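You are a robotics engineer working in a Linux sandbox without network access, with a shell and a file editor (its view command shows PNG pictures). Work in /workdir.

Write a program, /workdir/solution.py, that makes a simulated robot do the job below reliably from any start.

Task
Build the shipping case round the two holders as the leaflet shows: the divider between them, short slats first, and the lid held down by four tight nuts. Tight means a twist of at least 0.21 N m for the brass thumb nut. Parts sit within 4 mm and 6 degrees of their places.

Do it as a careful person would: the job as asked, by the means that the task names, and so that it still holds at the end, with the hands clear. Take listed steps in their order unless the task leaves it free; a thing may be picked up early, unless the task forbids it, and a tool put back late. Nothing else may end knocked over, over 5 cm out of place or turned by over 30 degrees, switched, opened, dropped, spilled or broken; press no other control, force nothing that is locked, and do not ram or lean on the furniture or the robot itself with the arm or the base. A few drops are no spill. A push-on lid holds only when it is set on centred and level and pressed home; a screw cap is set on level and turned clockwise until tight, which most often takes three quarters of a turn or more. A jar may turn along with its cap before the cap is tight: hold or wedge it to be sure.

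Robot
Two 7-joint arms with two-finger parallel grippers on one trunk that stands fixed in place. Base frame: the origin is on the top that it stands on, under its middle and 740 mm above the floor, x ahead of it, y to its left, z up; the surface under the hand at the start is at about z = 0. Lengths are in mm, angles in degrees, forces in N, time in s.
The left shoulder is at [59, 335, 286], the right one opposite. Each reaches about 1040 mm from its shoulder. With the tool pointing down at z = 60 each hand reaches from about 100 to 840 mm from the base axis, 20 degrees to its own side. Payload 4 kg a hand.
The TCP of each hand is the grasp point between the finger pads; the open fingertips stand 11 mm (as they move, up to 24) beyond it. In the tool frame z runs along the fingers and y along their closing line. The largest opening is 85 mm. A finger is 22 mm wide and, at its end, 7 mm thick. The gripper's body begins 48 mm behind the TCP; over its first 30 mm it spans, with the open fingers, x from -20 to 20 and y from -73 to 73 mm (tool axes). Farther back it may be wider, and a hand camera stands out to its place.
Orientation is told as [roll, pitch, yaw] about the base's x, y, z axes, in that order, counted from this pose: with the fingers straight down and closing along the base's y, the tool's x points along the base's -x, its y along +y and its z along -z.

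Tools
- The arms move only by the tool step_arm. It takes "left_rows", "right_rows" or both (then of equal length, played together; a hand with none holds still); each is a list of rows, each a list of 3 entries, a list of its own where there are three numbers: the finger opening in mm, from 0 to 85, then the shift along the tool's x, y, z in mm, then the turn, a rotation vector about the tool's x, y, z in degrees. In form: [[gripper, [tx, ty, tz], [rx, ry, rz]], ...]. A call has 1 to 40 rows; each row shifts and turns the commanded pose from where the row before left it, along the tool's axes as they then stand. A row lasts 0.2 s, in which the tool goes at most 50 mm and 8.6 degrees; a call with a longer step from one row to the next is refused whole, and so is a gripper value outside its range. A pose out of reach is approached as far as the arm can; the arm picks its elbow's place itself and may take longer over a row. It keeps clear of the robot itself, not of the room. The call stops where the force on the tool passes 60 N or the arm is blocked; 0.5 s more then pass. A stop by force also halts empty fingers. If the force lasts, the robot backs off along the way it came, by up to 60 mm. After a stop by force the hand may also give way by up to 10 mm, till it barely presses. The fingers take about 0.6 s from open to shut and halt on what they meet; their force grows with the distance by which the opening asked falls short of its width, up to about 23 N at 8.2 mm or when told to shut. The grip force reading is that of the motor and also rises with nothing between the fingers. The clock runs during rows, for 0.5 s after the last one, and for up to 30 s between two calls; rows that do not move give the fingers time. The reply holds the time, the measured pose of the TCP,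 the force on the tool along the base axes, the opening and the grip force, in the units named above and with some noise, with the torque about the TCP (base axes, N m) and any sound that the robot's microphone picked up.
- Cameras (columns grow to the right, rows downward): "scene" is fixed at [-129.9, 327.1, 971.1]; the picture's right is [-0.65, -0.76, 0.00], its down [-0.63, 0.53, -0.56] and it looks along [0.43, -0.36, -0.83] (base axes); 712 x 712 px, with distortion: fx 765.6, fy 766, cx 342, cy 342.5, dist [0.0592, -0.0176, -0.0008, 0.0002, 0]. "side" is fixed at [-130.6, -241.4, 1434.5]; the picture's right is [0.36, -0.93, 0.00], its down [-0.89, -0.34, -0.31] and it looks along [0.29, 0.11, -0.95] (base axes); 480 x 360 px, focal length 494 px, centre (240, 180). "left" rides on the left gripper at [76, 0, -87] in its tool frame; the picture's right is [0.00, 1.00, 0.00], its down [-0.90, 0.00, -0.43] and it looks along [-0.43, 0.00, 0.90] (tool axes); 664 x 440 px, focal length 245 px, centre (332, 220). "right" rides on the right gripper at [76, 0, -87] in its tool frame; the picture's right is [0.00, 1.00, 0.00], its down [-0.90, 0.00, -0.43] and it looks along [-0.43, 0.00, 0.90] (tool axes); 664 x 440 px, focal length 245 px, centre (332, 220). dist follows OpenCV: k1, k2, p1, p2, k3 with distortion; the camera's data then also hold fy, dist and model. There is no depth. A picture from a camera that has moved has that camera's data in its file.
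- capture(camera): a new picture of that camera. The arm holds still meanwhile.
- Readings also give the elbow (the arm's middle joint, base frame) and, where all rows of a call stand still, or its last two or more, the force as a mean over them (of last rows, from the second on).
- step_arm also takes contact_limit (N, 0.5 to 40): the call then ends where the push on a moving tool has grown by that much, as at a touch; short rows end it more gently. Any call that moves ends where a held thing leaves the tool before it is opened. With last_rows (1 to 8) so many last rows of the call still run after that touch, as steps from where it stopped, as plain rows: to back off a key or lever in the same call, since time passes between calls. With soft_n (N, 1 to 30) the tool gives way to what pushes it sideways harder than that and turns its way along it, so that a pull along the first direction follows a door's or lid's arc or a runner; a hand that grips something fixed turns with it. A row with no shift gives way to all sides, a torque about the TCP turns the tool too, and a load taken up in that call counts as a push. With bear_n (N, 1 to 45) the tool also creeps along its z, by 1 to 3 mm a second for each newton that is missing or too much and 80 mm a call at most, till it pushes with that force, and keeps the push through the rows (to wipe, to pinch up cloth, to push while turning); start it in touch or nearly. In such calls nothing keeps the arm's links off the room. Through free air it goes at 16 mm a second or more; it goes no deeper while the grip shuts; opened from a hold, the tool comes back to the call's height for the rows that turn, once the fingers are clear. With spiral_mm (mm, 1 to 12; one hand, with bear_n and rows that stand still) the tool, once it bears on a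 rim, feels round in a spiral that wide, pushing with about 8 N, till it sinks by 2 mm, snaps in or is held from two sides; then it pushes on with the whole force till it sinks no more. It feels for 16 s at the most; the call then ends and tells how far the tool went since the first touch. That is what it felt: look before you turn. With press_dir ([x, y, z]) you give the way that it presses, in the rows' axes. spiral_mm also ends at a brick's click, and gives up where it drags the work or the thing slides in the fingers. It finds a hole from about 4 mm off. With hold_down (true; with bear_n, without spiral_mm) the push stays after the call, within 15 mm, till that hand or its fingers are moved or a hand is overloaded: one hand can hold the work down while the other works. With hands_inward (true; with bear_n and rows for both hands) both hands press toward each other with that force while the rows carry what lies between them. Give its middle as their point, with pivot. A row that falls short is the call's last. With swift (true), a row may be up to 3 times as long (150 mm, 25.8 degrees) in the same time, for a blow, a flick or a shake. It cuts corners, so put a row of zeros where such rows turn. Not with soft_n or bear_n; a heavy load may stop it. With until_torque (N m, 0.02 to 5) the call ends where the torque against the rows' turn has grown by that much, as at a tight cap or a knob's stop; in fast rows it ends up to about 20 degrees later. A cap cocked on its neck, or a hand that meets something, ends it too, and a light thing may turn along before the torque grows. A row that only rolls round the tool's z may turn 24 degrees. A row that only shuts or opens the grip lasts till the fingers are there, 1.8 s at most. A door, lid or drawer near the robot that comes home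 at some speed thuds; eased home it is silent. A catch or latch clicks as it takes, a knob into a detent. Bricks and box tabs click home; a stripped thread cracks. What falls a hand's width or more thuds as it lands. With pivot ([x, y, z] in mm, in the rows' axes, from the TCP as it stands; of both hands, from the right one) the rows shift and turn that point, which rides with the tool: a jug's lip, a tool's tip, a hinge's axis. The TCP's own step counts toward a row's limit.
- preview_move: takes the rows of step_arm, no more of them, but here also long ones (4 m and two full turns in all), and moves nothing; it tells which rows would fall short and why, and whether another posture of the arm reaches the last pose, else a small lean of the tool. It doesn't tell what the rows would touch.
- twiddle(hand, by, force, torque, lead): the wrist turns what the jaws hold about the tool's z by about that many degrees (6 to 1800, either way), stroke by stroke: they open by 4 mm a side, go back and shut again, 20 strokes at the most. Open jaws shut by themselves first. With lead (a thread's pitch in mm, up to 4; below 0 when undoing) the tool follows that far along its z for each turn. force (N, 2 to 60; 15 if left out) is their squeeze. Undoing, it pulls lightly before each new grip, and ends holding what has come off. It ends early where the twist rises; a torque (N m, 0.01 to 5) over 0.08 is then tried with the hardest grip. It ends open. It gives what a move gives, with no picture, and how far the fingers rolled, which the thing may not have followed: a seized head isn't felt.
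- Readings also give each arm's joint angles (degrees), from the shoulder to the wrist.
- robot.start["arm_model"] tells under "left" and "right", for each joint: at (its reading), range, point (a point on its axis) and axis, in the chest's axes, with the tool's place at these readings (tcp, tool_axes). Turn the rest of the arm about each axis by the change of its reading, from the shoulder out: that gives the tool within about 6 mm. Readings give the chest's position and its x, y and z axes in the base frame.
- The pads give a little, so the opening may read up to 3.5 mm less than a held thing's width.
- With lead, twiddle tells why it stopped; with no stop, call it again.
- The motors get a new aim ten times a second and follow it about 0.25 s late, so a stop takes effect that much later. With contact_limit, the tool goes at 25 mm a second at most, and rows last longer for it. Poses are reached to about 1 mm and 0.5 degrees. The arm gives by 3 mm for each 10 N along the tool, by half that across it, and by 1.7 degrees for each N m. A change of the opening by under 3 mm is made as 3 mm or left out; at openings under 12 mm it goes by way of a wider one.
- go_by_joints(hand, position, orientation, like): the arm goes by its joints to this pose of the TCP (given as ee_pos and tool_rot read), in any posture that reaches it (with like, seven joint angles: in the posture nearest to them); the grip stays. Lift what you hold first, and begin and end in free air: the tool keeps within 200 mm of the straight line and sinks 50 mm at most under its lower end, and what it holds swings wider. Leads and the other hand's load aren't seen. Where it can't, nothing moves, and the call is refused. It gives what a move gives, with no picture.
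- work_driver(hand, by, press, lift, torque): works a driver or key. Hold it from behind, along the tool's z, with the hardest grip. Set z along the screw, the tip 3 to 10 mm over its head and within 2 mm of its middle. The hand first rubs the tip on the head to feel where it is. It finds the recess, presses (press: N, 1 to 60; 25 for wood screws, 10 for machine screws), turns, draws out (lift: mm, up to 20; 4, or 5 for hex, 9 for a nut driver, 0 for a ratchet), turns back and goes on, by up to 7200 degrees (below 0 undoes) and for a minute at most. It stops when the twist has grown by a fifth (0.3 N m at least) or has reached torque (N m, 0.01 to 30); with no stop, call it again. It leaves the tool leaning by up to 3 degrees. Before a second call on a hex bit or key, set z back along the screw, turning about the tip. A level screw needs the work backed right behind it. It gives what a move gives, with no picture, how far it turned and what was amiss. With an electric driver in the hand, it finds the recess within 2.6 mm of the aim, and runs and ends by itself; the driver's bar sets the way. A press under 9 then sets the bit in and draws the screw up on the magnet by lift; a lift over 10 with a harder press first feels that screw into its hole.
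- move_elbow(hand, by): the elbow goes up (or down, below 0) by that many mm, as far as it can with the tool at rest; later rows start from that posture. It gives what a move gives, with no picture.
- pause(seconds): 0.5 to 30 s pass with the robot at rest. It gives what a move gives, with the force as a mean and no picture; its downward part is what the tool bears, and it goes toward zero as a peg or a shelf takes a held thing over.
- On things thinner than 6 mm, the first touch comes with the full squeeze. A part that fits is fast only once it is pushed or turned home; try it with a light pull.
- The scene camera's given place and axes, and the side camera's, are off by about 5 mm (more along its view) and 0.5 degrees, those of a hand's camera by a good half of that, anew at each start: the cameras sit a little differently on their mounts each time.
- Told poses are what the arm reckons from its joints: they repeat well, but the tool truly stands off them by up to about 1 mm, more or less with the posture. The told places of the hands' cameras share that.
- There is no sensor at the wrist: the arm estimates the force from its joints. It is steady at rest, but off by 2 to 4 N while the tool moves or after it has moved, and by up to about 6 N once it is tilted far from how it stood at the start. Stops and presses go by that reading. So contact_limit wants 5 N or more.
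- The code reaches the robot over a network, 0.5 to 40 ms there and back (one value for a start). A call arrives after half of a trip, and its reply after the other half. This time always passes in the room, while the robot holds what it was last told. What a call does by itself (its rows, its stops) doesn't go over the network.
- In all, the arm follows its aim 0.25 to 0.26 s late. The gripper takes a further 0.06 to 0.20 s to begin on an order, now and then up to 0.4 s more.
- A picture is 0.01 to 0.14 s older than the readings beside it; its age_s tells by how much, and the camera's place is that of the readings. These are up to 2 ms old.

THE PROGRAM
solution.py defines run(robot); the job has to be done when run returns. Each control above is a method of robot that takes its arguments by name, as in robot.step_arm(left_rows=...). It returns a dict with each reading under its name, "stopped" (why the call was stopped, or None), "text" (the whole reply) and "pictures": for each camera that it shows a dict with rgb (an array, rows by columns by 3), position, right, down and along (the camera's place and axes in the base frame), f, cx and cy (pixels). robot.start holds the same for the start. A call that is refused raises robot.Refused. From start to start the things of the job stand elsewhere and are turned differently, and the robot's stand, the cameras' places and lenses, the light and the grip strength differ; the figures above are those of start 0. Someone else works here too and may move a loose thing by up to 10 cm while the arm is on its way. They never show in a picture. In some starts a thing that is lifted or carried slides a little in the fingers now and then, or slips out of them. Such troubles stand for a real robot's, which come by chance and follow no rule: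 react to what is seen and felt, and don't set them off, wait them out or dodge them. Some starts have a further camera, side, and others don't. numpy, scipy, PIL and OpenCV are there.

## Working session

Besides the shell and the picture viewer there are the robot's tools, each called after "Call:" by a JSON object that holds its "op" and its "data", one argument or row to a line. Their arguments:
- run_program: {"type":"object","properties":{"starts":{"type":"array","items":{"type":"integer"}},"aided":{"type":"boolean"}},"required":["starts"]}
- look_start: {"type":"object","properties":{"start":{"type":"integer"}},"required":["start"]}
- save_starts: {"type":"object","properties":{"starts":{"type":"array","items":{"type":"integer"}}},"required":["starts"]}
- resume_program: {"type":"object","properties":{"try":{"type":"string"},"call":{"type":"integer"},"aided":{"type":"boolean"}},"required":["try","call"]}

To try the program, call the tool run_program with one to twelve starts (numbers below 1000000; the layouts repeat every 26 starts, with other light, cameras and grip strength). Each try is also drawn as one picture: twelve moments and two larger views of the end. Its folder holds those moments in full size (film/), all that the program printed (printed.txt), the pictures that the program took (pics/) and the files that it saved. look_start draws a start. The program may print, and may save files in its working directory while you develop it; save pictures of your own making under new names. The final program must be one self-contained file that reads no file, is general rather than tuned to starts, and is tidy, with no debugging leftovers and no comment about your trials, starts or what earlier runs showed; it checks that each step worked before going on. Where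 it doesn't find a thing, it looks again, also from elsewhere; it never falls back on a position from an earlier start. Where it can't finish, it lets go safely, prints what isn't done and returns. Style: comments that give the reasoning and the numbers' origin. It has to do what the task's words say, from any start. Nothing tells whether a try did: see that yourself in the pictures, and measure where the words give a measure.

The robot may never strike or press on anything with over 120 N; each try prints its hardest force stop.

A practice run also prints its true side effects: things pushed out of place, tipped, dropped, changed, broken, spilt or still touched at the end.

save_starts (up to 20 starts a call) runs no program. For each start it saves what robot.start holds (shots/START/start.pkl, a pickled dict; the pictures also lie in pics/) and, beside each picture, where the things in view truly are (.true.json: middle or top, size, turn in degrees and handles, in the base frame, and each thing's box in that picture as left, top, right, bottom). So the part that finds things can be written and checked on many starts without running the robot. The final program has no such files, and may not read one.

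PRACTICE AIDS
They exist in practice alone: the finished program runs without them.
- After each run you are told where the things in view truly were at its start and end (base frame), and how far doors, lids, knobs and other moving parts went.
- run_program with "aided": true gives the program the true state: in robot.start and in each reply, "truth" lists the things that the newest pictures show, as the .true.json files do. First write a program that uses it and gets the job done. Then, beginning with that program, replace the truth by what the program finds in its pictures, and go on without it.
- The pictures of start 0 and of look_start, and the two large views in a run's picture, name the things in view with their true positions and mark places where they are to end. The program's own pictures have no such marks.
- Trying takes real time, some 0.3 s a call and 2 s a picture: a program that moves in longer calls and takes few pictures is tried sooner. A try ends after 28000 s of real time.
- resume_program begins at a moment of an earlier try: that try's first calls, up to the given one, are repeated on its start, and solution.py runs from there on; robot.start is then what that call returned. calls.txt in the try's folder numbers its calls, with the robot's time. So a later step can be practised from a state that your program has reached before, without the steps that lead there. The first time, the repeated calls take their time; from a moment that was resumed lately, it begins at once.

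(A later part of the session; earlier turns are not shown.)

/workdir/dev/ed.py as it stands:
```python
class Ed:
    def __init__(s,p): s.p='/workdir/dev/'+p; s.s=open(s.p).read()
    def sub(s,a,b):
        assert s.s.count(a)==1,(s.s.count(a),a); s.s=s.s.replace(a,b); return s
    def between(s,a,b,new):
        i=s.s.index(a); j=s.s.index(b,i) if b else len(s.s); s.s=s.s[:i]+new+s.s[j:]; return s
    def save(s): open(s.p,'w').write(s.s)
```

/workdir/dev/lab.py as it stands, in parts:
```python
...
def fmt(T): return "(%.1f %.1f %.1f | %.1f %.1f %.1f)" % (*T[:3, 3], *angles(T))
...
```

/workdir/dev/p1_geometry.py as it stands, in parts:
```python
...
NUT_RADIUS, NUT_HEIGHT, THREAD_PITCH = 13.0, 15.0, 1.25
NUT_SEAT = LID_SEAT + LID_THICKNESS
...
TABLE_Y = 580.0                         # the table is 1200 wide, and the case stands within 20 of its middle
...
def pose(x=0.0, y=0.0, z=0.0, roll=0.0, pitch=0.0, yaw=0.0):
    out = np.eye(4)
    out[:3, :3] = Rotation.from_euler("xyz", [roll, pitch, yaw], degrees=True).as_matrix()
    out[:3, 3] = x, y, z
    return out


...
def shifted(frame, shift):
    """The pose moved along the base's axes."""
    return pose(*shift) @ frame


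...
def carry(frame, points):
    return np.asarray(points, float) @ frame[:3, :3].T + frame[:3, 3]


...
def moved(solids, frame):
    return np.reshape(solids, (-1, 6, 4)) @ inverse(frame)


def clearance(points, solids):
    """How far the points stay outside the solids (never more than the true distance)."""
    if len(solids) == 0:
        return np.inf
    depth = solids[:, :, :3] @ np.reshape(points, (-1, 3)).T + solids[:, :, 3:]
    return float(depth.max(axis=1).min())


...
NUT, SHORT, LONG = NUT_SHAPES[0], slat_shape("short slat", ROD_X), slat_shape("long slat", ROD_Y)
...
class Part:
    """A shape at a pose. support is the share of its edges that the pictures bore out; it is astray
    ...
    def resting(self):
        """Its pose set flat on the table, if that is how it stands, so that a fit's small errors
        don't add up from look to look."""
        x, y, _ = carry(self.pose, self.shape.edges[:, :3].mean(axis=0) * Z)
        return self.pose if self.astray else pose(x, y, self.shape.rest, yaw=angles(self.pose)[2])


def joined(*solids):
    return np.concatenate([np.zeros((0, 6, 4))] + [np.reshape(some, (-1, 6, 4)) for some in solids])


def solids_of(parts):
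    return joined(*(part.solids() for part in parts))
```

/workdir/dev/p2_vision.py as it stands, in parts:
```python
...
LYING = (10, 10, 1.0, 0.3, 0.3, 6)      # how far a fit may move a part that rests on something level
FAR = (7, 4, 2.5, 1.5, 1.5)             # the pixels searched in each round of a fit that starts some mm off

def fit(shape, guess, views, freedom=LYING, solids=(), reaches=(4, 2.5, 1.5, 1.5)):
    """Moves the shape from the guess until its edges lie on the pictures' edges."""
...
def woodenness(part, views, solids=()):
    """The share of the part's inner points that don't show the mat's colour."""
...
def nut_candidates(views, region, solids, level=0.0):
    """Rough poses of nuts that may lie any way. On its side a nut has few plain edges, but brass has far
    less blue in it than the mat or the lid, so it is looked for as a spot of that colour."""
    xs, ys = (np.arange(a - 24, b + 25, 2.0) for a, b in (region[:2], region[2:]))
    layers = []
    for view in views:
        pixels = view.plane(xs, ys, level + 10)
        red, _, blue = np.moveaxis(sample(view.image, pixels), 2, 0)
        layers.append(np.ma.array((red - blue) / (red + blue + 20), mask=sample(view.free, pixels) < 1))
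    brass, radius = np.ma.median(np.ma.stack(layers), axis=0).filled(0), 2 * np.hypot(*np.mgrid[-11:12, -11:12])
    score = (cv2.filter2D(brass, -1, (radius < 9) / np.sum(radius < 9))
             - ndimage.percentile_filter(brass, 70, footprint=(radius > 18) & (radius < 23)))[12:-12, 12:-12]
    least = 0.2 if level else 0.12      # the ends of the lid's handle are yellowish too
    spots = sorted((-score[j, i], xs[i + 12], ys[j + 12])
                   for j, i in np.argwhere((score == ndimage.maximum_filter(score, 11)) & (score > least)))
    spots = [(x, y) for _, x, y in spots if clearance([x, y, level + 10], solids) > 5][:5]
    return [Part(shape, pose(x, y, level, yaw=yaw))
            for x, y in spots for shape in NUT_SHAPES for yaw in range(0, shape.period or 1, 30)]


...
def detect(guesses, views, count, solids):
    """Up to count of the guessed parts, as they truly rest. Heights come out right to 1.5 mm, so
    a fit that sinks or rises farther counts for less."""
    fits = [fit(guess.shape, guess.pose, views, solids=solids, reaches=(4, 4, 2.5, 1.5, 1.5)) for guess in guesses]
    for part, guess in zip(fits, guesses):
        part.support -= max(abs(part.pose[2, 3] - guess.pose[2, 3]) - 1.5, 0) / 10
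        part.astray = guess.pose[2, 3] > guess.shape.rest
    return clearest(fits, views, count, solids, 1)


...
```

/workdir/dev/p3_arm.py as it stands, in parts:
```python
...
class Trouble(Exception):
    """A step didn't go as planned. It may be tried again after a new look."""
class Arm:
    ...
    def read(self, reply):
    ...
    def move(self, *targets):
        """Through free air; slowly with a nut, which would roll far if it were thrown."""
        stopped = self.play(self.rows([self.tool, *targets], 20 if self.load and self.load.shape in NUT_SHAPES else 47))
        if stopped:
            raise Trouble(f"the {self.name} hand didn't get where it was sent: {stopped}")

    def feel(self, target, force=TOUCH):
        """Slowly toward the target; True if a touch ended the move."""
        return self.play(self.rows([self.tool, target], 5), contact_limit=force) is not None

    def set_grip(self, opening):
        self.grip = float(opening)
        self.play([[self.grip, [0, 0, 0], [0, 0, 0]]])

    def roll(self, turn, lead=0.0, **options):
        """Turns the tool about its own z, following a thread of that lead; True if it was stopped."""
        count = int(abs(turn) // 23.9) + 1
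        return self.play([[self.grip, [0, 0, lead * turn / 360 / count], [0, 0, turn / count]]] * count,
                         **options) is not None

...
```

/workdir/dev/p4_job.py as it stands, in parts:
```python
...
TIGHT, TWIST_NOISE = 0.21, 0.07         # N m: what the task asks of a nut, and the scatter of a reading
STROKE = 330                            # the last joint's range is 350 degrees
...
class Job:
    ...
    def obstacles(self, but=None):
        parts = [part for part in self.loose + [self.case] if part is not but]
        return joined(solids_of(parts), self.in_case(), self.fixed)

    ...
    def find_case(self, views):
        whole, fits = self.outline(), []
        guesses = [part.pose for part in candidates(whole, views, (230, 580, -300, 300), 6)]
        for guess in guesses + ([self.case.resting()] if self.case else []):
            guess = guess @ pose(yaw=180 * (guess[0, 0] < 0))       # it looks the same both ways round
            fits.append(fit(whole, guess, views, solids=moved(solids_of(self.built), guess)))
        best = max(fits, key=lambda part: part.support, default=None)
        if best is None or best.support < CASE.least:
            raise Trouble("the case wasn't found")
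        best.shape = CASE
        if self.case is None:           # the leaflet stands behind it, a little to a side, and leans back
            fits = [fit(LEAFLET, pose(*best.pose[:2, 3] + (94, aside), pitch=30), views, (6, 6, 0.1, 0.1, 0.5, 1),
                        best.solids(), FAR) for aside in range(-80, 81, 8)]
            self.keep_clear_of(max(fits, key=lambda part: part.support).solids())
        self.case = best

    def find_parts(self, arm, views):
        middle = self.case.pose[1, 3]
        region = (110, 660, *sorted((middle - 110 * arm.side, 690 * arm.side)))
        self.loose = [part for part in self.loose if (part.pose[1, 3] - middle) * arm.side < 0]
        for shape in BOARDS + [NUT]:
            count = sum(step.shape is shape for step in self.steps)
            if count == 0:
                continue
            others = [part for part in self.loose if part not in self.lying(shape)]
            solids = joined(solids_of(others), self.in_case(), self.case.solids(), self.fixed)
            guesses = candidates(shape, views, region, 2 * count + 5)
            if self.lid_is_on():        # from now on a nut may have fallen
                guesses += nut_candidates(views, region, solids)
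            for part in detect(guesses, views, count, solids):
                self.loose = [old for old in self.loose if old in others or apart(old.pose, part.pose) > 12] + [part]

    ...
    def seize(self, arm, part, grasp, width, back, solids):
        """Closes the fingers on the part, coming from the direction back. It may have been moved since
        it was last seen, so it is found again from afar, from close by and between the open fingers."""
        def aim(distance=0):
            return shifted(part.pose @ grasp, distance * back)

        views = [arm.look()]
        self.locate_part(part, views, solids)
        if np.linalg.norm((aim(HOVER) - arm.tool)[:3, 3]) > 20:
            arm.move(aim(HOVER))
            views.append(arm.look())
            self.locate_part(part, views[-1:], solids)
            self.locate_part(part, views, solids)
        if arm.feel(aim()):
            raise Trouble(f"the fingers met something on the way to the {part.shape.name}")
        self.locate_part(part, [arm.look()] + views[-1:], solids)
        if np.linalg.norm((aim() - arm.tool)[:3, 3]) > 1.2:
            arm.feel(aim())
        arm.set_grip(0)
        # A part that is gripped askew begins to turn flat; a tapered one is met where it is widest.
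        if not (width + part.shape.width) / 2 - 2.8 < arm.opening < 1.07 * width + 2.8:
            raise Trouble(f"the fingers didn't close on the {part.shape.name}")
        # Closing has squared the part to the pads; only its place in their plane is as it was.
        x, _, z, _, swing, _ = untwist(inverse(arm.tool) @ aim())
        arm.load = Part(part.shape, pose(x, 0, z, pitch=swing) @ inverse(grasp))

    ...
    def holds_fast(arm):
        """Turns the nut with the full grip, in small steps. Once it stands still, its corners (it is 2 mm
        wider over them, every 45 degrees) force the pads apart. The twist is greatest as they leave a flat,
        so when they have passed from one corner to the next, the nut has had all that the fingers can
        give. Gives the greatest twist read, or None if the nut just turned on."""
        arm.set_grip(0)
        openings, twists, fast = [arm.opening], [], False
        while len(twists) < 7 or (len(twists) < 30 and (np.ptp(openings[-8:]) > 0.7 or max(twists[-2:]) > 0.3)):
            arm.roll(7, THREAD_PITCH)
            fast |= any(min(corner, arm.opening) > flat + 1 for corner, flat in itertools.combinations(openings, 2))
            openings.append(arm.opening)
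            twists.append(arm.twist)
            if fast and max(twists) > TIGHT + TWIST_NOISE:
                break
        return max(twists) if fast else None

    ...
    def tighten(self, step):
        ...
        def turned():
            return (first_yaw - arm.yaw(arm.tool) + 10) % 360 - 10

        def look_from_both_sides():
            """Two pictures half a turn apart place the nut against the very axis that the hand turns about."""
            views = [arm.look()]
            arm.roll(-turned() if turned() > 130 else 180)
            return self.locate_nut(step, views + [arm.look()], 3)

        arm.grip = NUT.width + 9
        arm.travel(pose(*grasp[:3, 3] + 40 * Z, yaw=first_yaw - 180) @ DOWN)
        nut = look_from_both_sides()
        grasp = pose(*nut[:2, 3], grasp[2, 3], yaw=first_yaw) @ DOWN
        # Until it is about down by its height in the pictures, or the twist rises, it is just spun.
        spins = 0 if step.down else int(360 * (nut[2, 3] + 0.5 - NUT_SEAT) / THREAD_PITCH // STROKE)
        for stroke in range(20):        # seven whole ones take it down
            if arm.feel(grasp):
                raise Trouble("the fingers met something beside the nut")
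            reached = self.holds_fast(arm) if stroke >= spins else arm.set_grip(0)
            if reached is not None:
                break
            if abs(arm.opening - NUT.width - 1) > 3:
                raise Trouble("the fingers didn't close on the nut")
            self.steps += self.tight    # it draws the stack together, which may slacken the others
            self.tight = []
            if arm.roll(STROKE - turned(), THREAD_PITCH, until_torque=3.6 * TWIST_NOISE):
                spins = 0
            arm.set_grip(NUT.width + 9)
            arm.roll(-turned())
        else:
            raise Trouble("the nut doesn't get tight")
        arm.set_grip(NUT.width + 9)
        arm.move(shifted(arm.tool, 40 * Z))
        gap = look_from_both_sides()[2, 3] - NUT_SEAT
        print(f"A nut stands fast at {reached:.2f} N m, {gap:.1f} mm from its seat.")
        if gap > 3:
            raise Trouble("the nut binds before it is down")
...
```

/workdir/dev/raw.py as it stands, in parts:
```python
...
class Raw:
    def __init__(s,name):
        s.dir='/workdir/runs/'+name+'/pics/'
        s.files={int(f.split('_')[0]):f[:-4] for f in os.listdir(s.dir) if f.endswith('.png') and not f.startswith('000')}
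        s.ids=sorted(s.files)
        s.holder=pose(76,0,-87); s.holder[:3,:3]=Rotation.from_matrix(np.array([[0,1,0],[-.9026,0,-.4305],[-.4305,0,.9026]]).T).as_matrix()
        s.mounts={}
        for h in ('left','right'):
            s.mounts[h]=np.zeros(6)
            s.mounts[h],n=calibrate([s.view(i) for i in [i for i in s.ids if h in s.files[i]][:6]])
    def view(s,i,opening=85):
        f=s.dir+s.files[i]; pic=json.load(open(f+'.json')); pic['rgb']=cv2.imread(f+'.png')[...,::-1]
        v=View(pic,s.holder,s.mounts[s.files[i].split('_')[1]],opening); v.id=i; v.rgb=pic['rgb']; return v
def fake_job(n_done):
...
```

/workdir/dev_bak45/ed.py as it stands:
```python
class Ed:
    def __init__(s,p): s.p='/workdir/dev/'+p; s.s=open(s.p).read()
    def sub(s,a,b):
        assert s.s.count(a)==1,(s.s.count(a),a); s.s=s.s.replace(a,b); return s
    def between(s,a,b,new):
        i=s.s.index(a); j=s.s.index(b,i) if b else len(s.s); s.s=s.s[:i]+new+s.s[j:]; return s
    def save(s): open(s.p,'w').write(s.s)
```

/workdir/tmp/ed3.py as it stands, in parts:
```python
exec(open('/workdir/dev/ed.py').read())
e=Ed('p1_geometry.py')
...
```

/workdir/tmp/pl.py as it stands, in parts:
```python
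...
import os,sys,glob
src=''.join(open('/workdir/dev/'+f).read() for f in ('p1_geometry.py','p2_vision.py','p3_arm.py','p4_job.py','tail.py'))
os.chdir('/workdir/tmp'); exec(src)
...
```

```bash
cd /workdir && for d in runs/*; do echo -n "$(basename $d):$(ls $d/pics 2>/dev/null | grep -c png) "; done; df -h /workdir | tail -1; du -sh runs; ls
```

```text
003_start0:0 004_start0:0 005_start0:0 006_start0:0 007_start0:0 008_start0:0 009_start0:0 010_start0:0 011_start0:0 012_start0:0 013_start0:0 014_start0:0 015_start0:0 016_start0:0 017_start1:0 017_start2:0 017_start3:0 017_start4:0 017_start5:0 017_start6:0 018_start1:0 018_start8:0 019_start3:0 019_start6:0 019_start8:0 019_start9:0 020_start10:0 020_start11:0 020_start12:0 020_start13:0 020_start14:0 020_start15:0 020_start16:0 020_start7:0 021_start0:0 021_start1:0 021_start2:0 021_start4:0 022_start2:0 022_start28:0 022_start33:0 022_start7:0 023_start0:0 023_start1:0 023_start3:0 023_start4:0 023_start5:0 023_start6:0 023_start8:0 023_start9:0 024_start0:0 024_start1:0 024_start4:0 024_start5:0 025_start10:0 025_start17:0 025_start18:0 025_start19:0 025_start2:0 025_start20:0 025_start21:0 025_start22:0 025_start23:0 025_start24:0 025_start28:0 025_start7:0 026_start7:0 027_start7:0 028_start22:0 028_start25:0 028_start7:0 028_start9:0 029_start27:0 029_start31:0 029_start37:0 029_start39:0 029_start41:0 029_start42:0 029_start43:0 029_start44:0 030_start31:0 031_start31:0 032_start31:0 032_start37:0 032_start39:0 032_start42:0 033_start31:0 033_start57:0 034_start39:0 035_start39:0 036_start100:0 036_start101:0 036_start102:0 036_start103:0 036_start104:0 036_start105:0 036_start106:0 036_start107:0 036_start108:0 036_start109:0 036_start110:0 036_start111:0 037_start112:0 037_start113:0 037_start114:0 037_start115:0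 037_start116:0 037_start117:0 037_start118:0 037_start119:0 037_start120:0 037_start121:0 037_start122:0 037_start123:0 038_start124:0 038_start125:0 038_start126:0 038_start127:0 038_start128:0 038_start129:0 038_start130:0 038_start131:0 038_start132:0 038_start133:0 038_start134:0 038_start135:0 039_start0:54 039_start1:63 039_start2:62 039_start3:44 039_start4:44 039_start5:44 039_start6:34 039_start7:40 040_start10:45 040_start11:45 040_start12:55 040_start13:61 040_start14:56 040_start15:61 040_start8:40 040_start9:63 041_start126:29 042_start31:394 043_start30:89 043_start31:75 044_start13:32 045_start13:37 046_start136:302 046_start137:224 046_start138:233 046_start139:252 046_start140:225 046_start141:225 046_start142:313 046_start143:225 046_start144:290 046_start145:225 046_start146:225 046_start147:225 047_start138:2 048_start138:2 049_start0:4 050_start138:0 /dev/vda        252G  3.8G   78G   5% /
2.2G	runs
dev
dev_bak20
dev_bak25
dev_bak28
dev_bak36
dev_bak37
dev_bak38
dev_bak45
pics
runs
shots
solution.py
start0
tmp
```

```bash
cd /workdir && mkdir -p keep && cp -rl runs/046_start1{36,38,42,44} runs/042_start31 keep/ && sed -i "s|s.dir='/workdir/runs/'+name+'/pics/'|s.dir=('/workdir/keep/' if os.path.isdir('/workdir/keep/'+name) else '/workdir/runs/')+name+'/pics/'|" dev/raw.py && (python3 tmp/fc.py 42_31 > tmp/o1.txt &  python3 tmp/fc.py 41_126 39_1 40_13 40_15 > tmp/o2.txt; wait); cat tmp/o1.txt tmp/o2.txt
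```

```text
42_31 0  divider 6 0.7 good [(0.68, 0.68, 2.8)] bad (0.31, 0.3, 2.7) (0.31, 0.3, 2.7)
42_31 13  divider 6 0.74 good [(0.73, 0.73, 2.5)] bad (0.32, 0.32, 2.6) (0.32, 0.32, 2.6)
42_31 106  short slat 12 0.73 good [(0.67, 0.67, 6.0)] bad (0.4, 0.39, 5.9) (0.4, 0.39, 5.9)
42_31 272  long slat 12 0.67 good [(0.65, 0.65, 3.0)] bad (0.32, 0.31, 3.3) (0.32, 0.31, 3.3)
42_31 437  lid 12 0.71 good [(0.65, 0.65, 4.8)] bad (0.39, 0.39, 4.7) (0.39, 0.39, 4.7)
42_31 484  nut 6 0.75 good [(0.77, 0.76, 1.8)] bad (0.42, 0.42, 1.8) (0.42, 0.42, 1.8)
42_31 497  nut 6 0.69 good [(0.76, 0.74, 1.6)] bad (0.41, 0.41, 1.9) (0.41, 0.41, 1.9)
42_31 523  nut 12 0.77 good [(0.78, 0.78, 5.4)] bad (0.38, 0.39, 6.6) (0.38, 0.39, 6.6)
42_31 557  nut 12 0.74 good [(0.75, 0.75, 3.7)] bad (0.32, 0.37, 4.4) (0.32, 0.37, 4.4)
42_31 581  nut 6 0.76 good [(0.8, 0.81, 2.0)] bad (0.47, 0.46, 1.8) (0.47, 0.46, 1.8)
42_31 627  nut 12 0.72 good [(0.75, 0.75, 3.9)] bad (0.44, 0.43, 4.3) (0.44, 0.43, 4.3)
42_31 685  nut 12 0.84 good [(0.78, 0.78, 2.4)] bad (0.35, 0.35, 2.6) (0.35, 0.35, 2.6)
42_31 733  nut 6 0.87 good [(0.82, 0.83, 1.7)] bad (0.37, 0.36, 1.8) (0.37, 0.36, 1.8)
42_31 758  nut 12 0.83 good [(0.82, 0.82, 1.6)] bad (0.36, 0.37, 1.4) (0.34, 0.4, 1.0)
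42_31 783  nut 6 0.67 good [(0.75, 0.75, 1.8)] bad (0.39, 0.38, 0.5) (0.39, 0.38, 0.5)
42_31 810  nut 11 0.89 good [(0.8, 0.8, 4.2)] bad (0.4, 0.41, 4.8) (0.4, 0.41, 4.8)
42_31 832  nut 6 0.81 good [(0.85, 0.84, 1.5)] bad (0.53, 0.5, 0.4) (0.53, 0.5, 0.4)
42_31 872  nut 12 0.86 good [(0.78, 0.78, 1.8)] bad (0.45, 0.46, 0.9) (0.45, 0.46, 0.9)
42_31 896  nut 6 0.8 good [(0.77, 0.77, 1.4)] bad (0.38, 0.4, 0.5) (0.38, 0.4, 0.5)
42_31 922  nut 12 0.85 good [(0.8, 0.81, 1.9)] bad (0.32, 0.32, 1.6) (0.32, 0.32, 1.6)
42_31 946  nut 6 0.81 good [(0.81, 0.81, 1.5)] bad (0.48, 0.5, 0.4) (0.48, 0.5, 0.4)
41_126 561  long slat 9 0.68 good [(0.68, 0.68, 1.5)] bad (0.33, 0.34, 1.6) (0.33, 0.34, 1.6)
39_1 0  divider 6 0.7 good [(0.7, 0.7, 2.6)] bad (0.3, 0.33, 2.5) (0.3, 0.33, 2.5)
39_1 22  divider 6 0.77 good [(0.77, 0.77, 2.7)] bad (0.38, 0.38, 2.9) (0.38, 0.38, 2.9)
39_1 54  divider 12 0.78 good [(0.78, 0.78, 6.1)] bad (0.37, 0.37, 6.2) (0.37, 0.37, 6.2)
39_1 102  divider 6 0.77 good [(0.77, 0.77, 2.9)] bad (0.37, 0.37, 3.1) (0.37, 0.37, 3.1)
39_1 120  divider 6 0.71 good [(0.7, 0.7, 2.3)] bad (0.27, 0.27, 2.5) (0.23, 0.29, 1.5)
39_1 152  divider 6 0.8 good [(0.8, 0.81, 2.5)] bad (0.43, 0.45, 2.6) (0.43, 0.45, 2.6)
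39_1 170  divider 5 0.7 good [(0.7, 0.7, 2.1)] bad (0.36, 0.37, 1.5) (0.33, 0.38, 2.0)
40_13 0  divider 6 0.69 good [(0.69, 0.69, 3.2)] bad (0.34, 0.31, 2.8) (0.34, 0.31, 2.8)
40_13 19  divider 6 0.79 good [(0.79, 0.79, 2.1)] bad (0.47, 0.45, 2.1) (0.47, 0.45, 2.1)
40_13 54  divider 12 0.75 good [(0.75, 0.75, 7.1)] bad (0.33, 0.32, 7.4) (0.33, 0.32, 7.4)
40_13 99  divider 6 0.66 good [(0.66, 0.66, 3.0)] bad (0.4, 0.33, 0.5) (0.4, 0.33, 0.5)
40_13 117  divider 6 0.76 good [(0.76, 0.76, 2.3)] bad (0.34, 0.34, 2.5) (0.34, 0.34, 2.5)
40_13 145  divider 5 0.69 good [(0.69, 0.69, 2.8)] bad (0.3, 0.31, 2.6) (0.3, 0.31, 2.6)
40_13 160  divider 6 0.73 good [(0.73, 0.73, 1.9)] bad (0.35, 0.38, 2.0) (0.31, 0.38, 1.9)
40_15 0  divider 6 0.71 good [(0.71, 0.71, 3.9)] bad (0.32, 0.3, 3.9) (0.29, 0.31, 4.1)
40_15 19  divider 6 0.7 good [(0.7, 0.7, 1.7)] bad (0.37, 0.37, 1.9) (0.34, 0.43, 1.8)
40_15 54  divider 12 0.72 good [(0.72, 0.72, 6.0)] bad (0.31, 0.31, 6.3) (0.28, 0.34, 5.6)
40_15 99  divider 6 0.68 good [(0.68, 0.68, 3.6)] bad (0.37, 0.34, 0.6) (0.35, 0.37, 3.4)
40_15 117  divider 6 0.67 good [(0.67, 0.67, 1.8)] bad (0.32, 0.37, 2.0) (0.32, 0.37, 2.0)
40_15 145  divider 5 0.68 good [(0.68, 0.68, 3.4)] bad (0.38, 0.38, 3.3) (0.38, 0.38, 3.3)
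40_15 160  divider 6 0.69 good [(0.69, 0.69, 1.5)] bad (0.43, 0.45, 1.7) (0.43, 0.45, 1.7)
```

```bash
cd /workdir && cp -r dev dev_bak50 && python3 - <<'E'
exec(open('/workdir/dev/ed.py').read())
e=Ed('p4_job.py')
e.sub("""            fits.append(fit(whole, guess, views, solids=moved(solids_of(self.built), guess)))
""","""            solids = moved(solids_of(self.built), guess)
            nearer = fit(whole, guess, views, solids=solids, reaches=(10, 7, 4)).resting()
            fits += [fit(whole, start, views, solids=solids) for start in (guess, nearer)]
""")
e.sub("""        region = (110, 660, *sorted((middle - 110 * arm.side, 690 * arm.side)))""",
"""        region = (110, 660, *sorted(middle + np.array([-110, TABLE_Y + 30]) * arm.side))""")
e.between("""        # Until it is about down by its height""","""        arm.set_grip(NUT.width + 9)
        arm.move(shifted(arm.tool, 40 * Z))""",'''        # Until it is nearly down by its height in the pictures, or the twist rises, it is just spun. After that the
        # strokes are short: fingers that slip round and round a tight nut squeeze it out, and the case with it.
        to_go, stiff = 0 if step.down else 360 * (nut[2, 3] - NUT_SEAT) / THREAD_PITCH, False
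        for _ in range(30):             # seven whole strokes take it down
            if arm.feel(grasp):
                raise Trouble("the fingers met something beside the nut")
            arm.set_grip(0)
            check_hold()
            wary = stiff or to_go < STROKE
            reached = self.holds_fast(arm) if wary else None
            if reached is not None:
                break
            self.steps += self.tight    # it draws the stack together, which may slacken the others
            self.tight = []
            stiff = arm.roll(70 if wary else STROKE, THREAD_PITCH, until_torque=3.6 * TWIST_NOISE)
            check_hold()
            to_go -= turned()
            arm.set_grip(NUT.width + 9)
            arm.roll(-turned())
        else:
            raise Trouble("the nut doesn't get tight")
''')
e.sub("""        def look_from_both_sides():""","""        def check_hold():
            if abs(arm.opening - NUT.width - 1) > 3:
                raise Trouble("the fingers have no hold on the nut")

        def look_from_both_sides():""")
e.sub("""        arm.set_grip(0)
        openings, twists""","""        openings, twists""")
e.save()
E
cat > tmp/a142.py <<'E'
exec(open('/workdir/dev/raw.py').read())
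R=Raw('046_start142')
for a,b in ((978,1012),(978,994),(1015,1049),(1053,1068),(1075,1091),(1095,1128)):
    job=fake_job(22)
    vs=[R.view(i) for i in R.ids if a<=i<=b]; t=time.time()
    job.find_case(vs); print(fmt(job.case.pose),job.case.support,time.time()-t)
E
python3 tmp/a142.py
```

```text
(400.1 10.4 -1.9 | 0.3 0.1 -1.6) 0.6568867155664222 3.185232639312744
(401.0 8.1 -1.2 | -0.4 -0.1 -1.6) 0.6266666666666667 2.07153058052063
(400.6 10.8 -1.9 | 0.4 -0.1 -1.7) 0.6852134146341463 3.4336416721343994
(400.4 8.5 -0.6 | -0.0 0.1 -1.5) 0.7216117216117216 2.337890863418579
(401.5 8.2 -0.5 | -0.1 -0.2 -1.5) 0.6875 2.4729726314544678
(400.2 10.0 -1.6 | 0.2 0.0 -1.6) 0.6312346688470973 3.606624126434326
```

```bash
cd /workdir && python3 - <<'E'
exec(open('/workdir/dev/ed.py').read())
e=Ed('p2_vision.py')
e.sub("""    return [Part(shape, pose(x, y, level, yaw=yaw))
            for x, y in spots for shape in NUT_SHAPES for yaw in range(0, shape.period or 1, 30)]
""","""    guesses = [Part(shape, pose(x, y, level, yaw=yaw))
               for x, y in spots for shape in NUT_SHAPES for yaw in range(0, shape.period or 1, 30)]
    for (x, y), lean, yaw in itertools.product(spots, (-60, -40, -20, 20, 40, 60), range(0, 360, 30)):
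        if clearance([x, y, level + 10], solids) < NUT_RADIUS + 3:      # so near to something that it may lean on it
            frame = pose(x, y, level + NUT_RADIUS, 0, lean, yaw) @ pose(z=-NUT_RADIUS)
            guesses.append(Part(NUT_SHAPES[1], frame, astray=True))
    return guesses
""")
e.sub("if clearance([x, y, level + 10], solids) > 5][:5]","if clearance([x, y, level + 10], solids) > -1][:5]")
e.sub("""    fits = [fit(guess.shape, guess.pose, views, solids=solids, reaches=(4, 4, 2.5, 1.5, 1.5)) for guess in guesses]
""","""    fits = [fit(guess.shape, guess.pose, views, LEANING if guess.astray else LYING, solids, (4, 4, 2.5, 1.5, 1.5))
            for guess in guesses]
""")
e.sub("""        part.astray = guess.pose[2, 3] > guess.shape.rest""","""        part.astray = guess.pose[2, 3] > guess.shape.rest""")
e.sub("""FAR = (7,""","""LEANING = (4, 4, 4, 0.3, 8, 8)          # and a nut that leans on something
FAR = (7,""")
e.save()
E
cat > tmp/a142.py <<'E'
exec(open('/workdir/dev/raw.py').read())
R=Raw('046_start142'); ims=[]
for a,b in ((978,1012),(978,994),(1015,1049),(1095,1128),(1131,1165),(1207,1237),(1240,1274)):
    job=fake_job(22)
    vs=[R.view(i) for i in R.ids if a<=i<=b]; t=time.time()
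    job.find_case(vs); print(fmt(job.case.pose),job.case.support,time.time()-t); t=time.time()
    g=nut_candidates(vs,(110,660,-100,690),joined()); print({(tuple(p.pose[:2,3]),round(clearance([*p.pose[:2,3],10],job.obstacles()),1)) for p in g})
    job.find_parts(job.arms[1],vs); print(time.time()-t)
    for p in job.loose: print('  FOUND',NUT_SHAPES.index(p.shape),fmt(p.pose),p.support, p.astray)
    job.loose=[]
    g=nut_candidates(vs,(110,660,-100,690),job.obstacles())
    fits=[fit(q.shape,q.pose,vs,LEANING if q.astray else LYING,solids=job.obstacles(),reaches=(4,4,2.5,1.5,1.5)) for q in g]
    fits.sort(key=lambda p:-p.support)
    for p in fits[:3]: print('    ',NUT_SHAPES.index(p.shape),fmt(p.pose),'%.2f'%p.support,woodenness(p,vs,job.obstacles()),clearance(carry(p.pose,p.shape.inner),job.obstacles()))
E
python3 tmp/a142.py
```

```text
(400.1 10.4 -1.9 | 0.3 0.1 -1.6) 0.6568867155664222 3.3735427856445312
{((np.float64(442.0), np.float64(128.0)), 0.8)}
4.403560400009155
  FOUND 1 (441.2 140.9 3.0 | -2.6 38.3 -94.2) 0.6013628620102215 True
     1 (441.2 141.6 3.2 | 2.1 -42.2 86.7) 0.61 1.0 5.1041607975371335
     1 (441.2 140.9 3.2 | -2.6 38.4 -94.1) 0.60 1.0 5.718827463375465
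     1 (441.3 141.2 2.8 | 1.8 -40.9 86.5) 0.59 1.0 5.018996590609129
(401.0 8.1 -1.2 | -0.4 -0.1 -1.6) 0.6266666666666667 2.2882802486419678
{((np.float64(442.0), np.float64(128.0)), 2.9)}
2.512261152267456
  FOUND 1 (441.3 141.8 3.6 | 1.6 -42.5 87.6) 0.6204081632653061 True
     1 (441.3 141.9 3.7 | 1.4 -42.7 87.9) 0.63 1.0 6.2893622117797126
     1 (441.0 135.8 2.7 | -1.7 23.5 -94.7) 0.53 1.0 6.854089509601749
     1 (436.2 130.6 2.2 | -2.3 -24.7 -143.9) 0.51 1.0 1.427040855321053
(400.6 10.8 -1.9 | 0.4 -0.1 -1.7) 0.6852134146341463 3.540438175201416
{((np.float64(440.0), np.float64(128.0)), 0.4), ((np.float64(206.0), np.float64(666.0)), 281.0)}
4.14023756980896
  FOUND 1 (441.3 141.7 2.9 | 3.0 -41.8 85.3) 0.5706371191135734 True
     1 (440.9 141.3 2.6 | 4.5 -40.7 83.1) 0.59 1.0 4.160282777679626
     1 (445.6 140.8 3.4 | -12.7 -42.0 79.3) 0.57 1.0 5.063414216174152
     1 (440.8 136.5 3.1 | -2.6 25.3 -96.7) 0.55 1.0 4.669246989719255
(400.2 10.0 -1.6 | 0.2 0.0 -1.6) 0.6312346688470973 3.7311670780181885
{((np.float64(442.0), np.float64(126.0)), -0.8)}
4.06856107711792
  FOUND 1 (441.3 132.6 -0.5 | 1.4 -20.8 85.9) 0.5406032482598608 True
     1 (441.3 132.7 -0.4 | 1.3 -21.0 86.3) 0.54 1.0 2.474322168057455
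     1 (440.7 134.1 2.9 | -2.1 20.0 -96.1) 0.53 1.0 3.7117434502923174
     1 (436.4 125.3 6.1 | 13.8 41.5 77.5) 0.53 1.0 0.9103209195563693
(400.5 10.6 -2.0 | 0.3 0.0 -1.6) 0.6530612244897959 3.2679190635681152
{((np.float64(442.0), np.float64(130.0)), 2.6)}
4.062714576721191
  FOUND 1 (441.3 140.8 3.4 | -1.8 37.9 -92.9) 0.6008230452674898 True
     1 (441.3 141.0 3.4 | -1.6 38.4 -92.5) 0.61 1.0 6.084590746217472
     1 (437.4 140.8 4.0 | -18.7 39.5 -88.8) 0.59 1.0 5.080216954635773
     1 (441.5 141.8 3.5 | -0.7 -42.2 91.1) 0.59 1.0 5.577766227347077
(400.9 10.0 -1.3 | 0.1 -0.3 -1.7) 0.682842287694974 3.504885673522949
{((np.float64(440.0), np.float64(128.0)), 1.1), ((np.float64(216.0), np.float64(668.0)), 283.0)}
3.7981443405151367
  FOUND 1 (441.1 140.8 2.8 | -3.6 38.3 -95.6) 0.6260504201680672 True
     1 (441.1 140.8 2.8 | -3.6 38.1 -95.7) 0.63 1.0 4.792130729774071
     1 (441.2 141.3 2.6 | 5.3 -40.4 81.9) 0.60 1.0 4.027129657834093
     1 (444.7 139.9 2.3 | -7.5 -37.8 75.4) 0.60 1.0 5.449400328899795
(400.5 9.0 -1.4 | -0.1 -0.0 -1.5) 0.6388642413487134 3.38140869140625
{((np.float64(440.0), np.float64(128.0)), 2.0)}
4.298890829086304
  FOUND 1 (441.2 140.9 2.9 | -2.4 39.7 -93.7) 0.6517690875232774 True
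     1 (441.2 140.9 2.9 | -2.5 39.5 -93.9) 0.64 1.0 5.554336309604116
     1 (441.1 140.5 2.8 | -2.4 38.3 -95.0) 0.63 1.0 5.655964335740078
     1 (441.3 141.3 3.2 | 1.4 -42.0 87.9) 0.59 1.0 5.43263046977153
```

```bash
cd /workdir && wc -l dev/p*.py && grep -n "def \|^class " dev/p4_job.py && diff <(cat dev_bak45/p*.py) <(cat dev/p*.py)
```

```text
   386 dev/p1_geometry.py
   425 dev/p2_vision.py
   227 dev/p3_arm.py
   849 dev/p4_job.py
  1887 total
3:def pinch(bottom, top, width, tilt):
10:def grasps(shape, awkward):
30:def odd_grasps(part):
41:def tipping_grasps(shape):
54:def prying_grasps():
68:def upward(tool):
80:class Step:
84:    def __init__(self, shape, seat, entry, release=None):
89:class Tightening:
93:    def __init__(self, seat):
97:def leaflet_steps():
130:class Job:
131:    def __init__(self, robot):
153:    def keep_clear_of(self, solid):
158:    def in_case(self):
161:    def obstacles(self, but=None):
165:    def lying(self, shape):
168:    def missing(self, shape):
171:    def lid_is_on(self):
174:    def other(self, arm):
177:    def make_way_for(self, arm):
181:    def survey(self, arm):
212:    def outline(self):
217:    def find_case(self, views):
235:    def find_parts(self, arm, views):
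251:    def find_strays(self, views):
265:    def find_in_case(self, step, views):
275:    def locate_part(part, views, solids):
282:    def locate_case(self, views):
299:    def locate_load(arm):
310:        def merit(part):
324:    def tool_at(self, seat, held, height):
328:    def seats(self, arm, step, held):
342:    def easiest(seats, yaw):
347:    def approaches(self, arm, part, grasp, width):
367:    def in_reach(self, arm, parts):
371:    def direct_plans(self, step, parts, awkward):
384:    def tipping_plans(self, nuts):
394:    def takes(self, arm, step):
399:    def meetings(self, plan, takes):
420:    def two_handed_plans(self, step, parts):
430:    def prying_plans(self, step, parts):
440:    def shoving_plans(self, slats):
459:    def plan(self, step):
463:        def poor():
483:    def seize(self, arm, part, grasp, width, back, solids):
486:        def aim(distance=0):
509:    def nut_way(self, arm):
523:    def pick(self, plan):
542:    def push_along(self, plan):
555:    def hand_over(self, giver, tool, take):
574:    def fetch(self, step):
594:    def vantages(self, arm, view, hover):
600:        def sight(tool):
617:    def misfit(self, arm, seat):
622:    def line_up(self, arm, step):
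648:    def insert(self, arm, step):
667:    def in_place(self, step, views, to_beat=()):
677:    def put_in(self, step):
689:    def holds_fast(arm):
704:    def locate_nut(self, step, views, play):
713:    def tighten(self, step):
720:        def turned():
723:        def check_hold():
727:        def look_from_both_sides():
770:    def finish(self, step):
781:    def free_place(self, arm):
786:        def merit(place):
787:            def strain(grasp):
795:    def put_back(self, arm):
806:    def clear_hands(self):
816:    def attempt(self):
835:    def run(self):
848:def run(robot):
525a526
> LEANING = (4, 4, 4, 0.3, 8, 8)          # and a nut that leans on something
631,633c632,639
<     spots = [(x, y) for _, x, y in spots if clearance([x, y, level + 10], solids) > 5][:5]
<     return [Part(shape, pose(x, y, level, yaw=yaw))
<             for x, y in spots for shape in NUT_SHAPES for yaw in range(0, shape.period or 1, 30)]
---
>     spots = [(x, y) for _, x, y in spots if clearance([x, y, level + 10], solids) > -1][:5]
>     guesses = [Part(shape, pose(x, y, level, yaw=yaw))
>                for x, y in spots for shape in NUT_SHAPES for yaw in range(0, shape.period or 1, 30)]
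>     for (x, y), lean, yaw in itertools.product(spots, (-60, -40, -20, 20, 40, 60), range(0, 360, 30)):
>         if clearance([x, y, level + 10], solids) < NUT_RADIUS + 3:      # so near to something that it may lean on it
>             frame = pose(x, y, level + NUT_RADIUS, 0, lean, yaw) @ pose(z=-NUT_RADIUS)
>             guesses.append(Part(NUT_SHAPES[1], frame, astray=True))
>     return guesses
650c656,657
<     fits = [fit(guess.shape, guess.pose, views, solids=solids, reaches=(4, 4, 2.5, 1.5, 1.5)) for guess in guesses]
---
>     fits = [fit(guess.shape, guess.pose, views, LEANING if guess.astray else LYING, solids, (4, 4, 2.5, 1.5, 1.5))
>             for guess in guesses]
1253c1260,1262
<             fits.append(fit(whole, guess, views, solids=moved(solids_of(self.built), guess)))
---
>             solids = moved(solids_of(self.built), guess)
>             nearer = fit(whole, guess, views, solids=solids, reaches=(10, 7, 4)).resting()
>             fits += [fit(whole, start, views, solids=solids) for start in (guess, nearer)]
1266c1275
<         region = (110, 660, *sorted((middle - 110 * arm.side, 690 * arm.side)))
---
>         region = (110, 660, *sorted(middle + np.array([-110, TABLE_Y + 30]) * arm.side))
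1723d1731
<         arm.set_grip(0)
1752a1761,1764
>         def check_hold():
>             if abs(arm.opening - NUT.width - 1) > 3:
>                 raise Trouble("the fingers have no hold on the nut")
> 
1763,1765c1775,1778
<         # Until it is about down by its height in the pictures, or the twist rises, it is just spun.
<         spins = 0 if step.down else int(360 * (nut[2, 3] + 0.5 - NUT_SEAT) / THREAD_PITCH // STROKE)
<         for stroke in range(20):        # seven whole ones take it down
---
>         # Until it is nearly down by its height in the pictures, or the twist rises, it is just spun. After that the
>         # strokes are short: fingers that slip round and round a tight nut squeeze it out, and the case with it.
>         to_go, stiff = 0 if step.down else 360 * (nut[2, 3] - NUT_SEAT) / THREAD_PITCH, False
>         for _ in range(30):             # seven whole strokes take it down
1768c1781,1784
<             reached = self.holds_fast(arm) if stroke >= spins else arm.set_grip(0)
---
>             arm.set_grip(0)
>             check_hold()
>             wary = stiff or to_go < STROKE
>             reached = self.holds_fast(arm) if wary else None
1771,1772d1786
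<             if abs(arm.opening - NUT.width - 1) > 3:
<                 raise Trouble("the fingers didn't close on the nut")
1775,1776c1789,1791
<             if arm.roll(STROKE - turned(), THREAD_PITCH, until_torque=3.6 * TWIST_NOISE):
<                 spins = 0
---
>             stiff = arm.roll(70 if wary else STROKE, THREAD_PITCH, until_torque=3.6 * TWIST_NOISE)
>             check_hold()
>             to_go -= turned()
```

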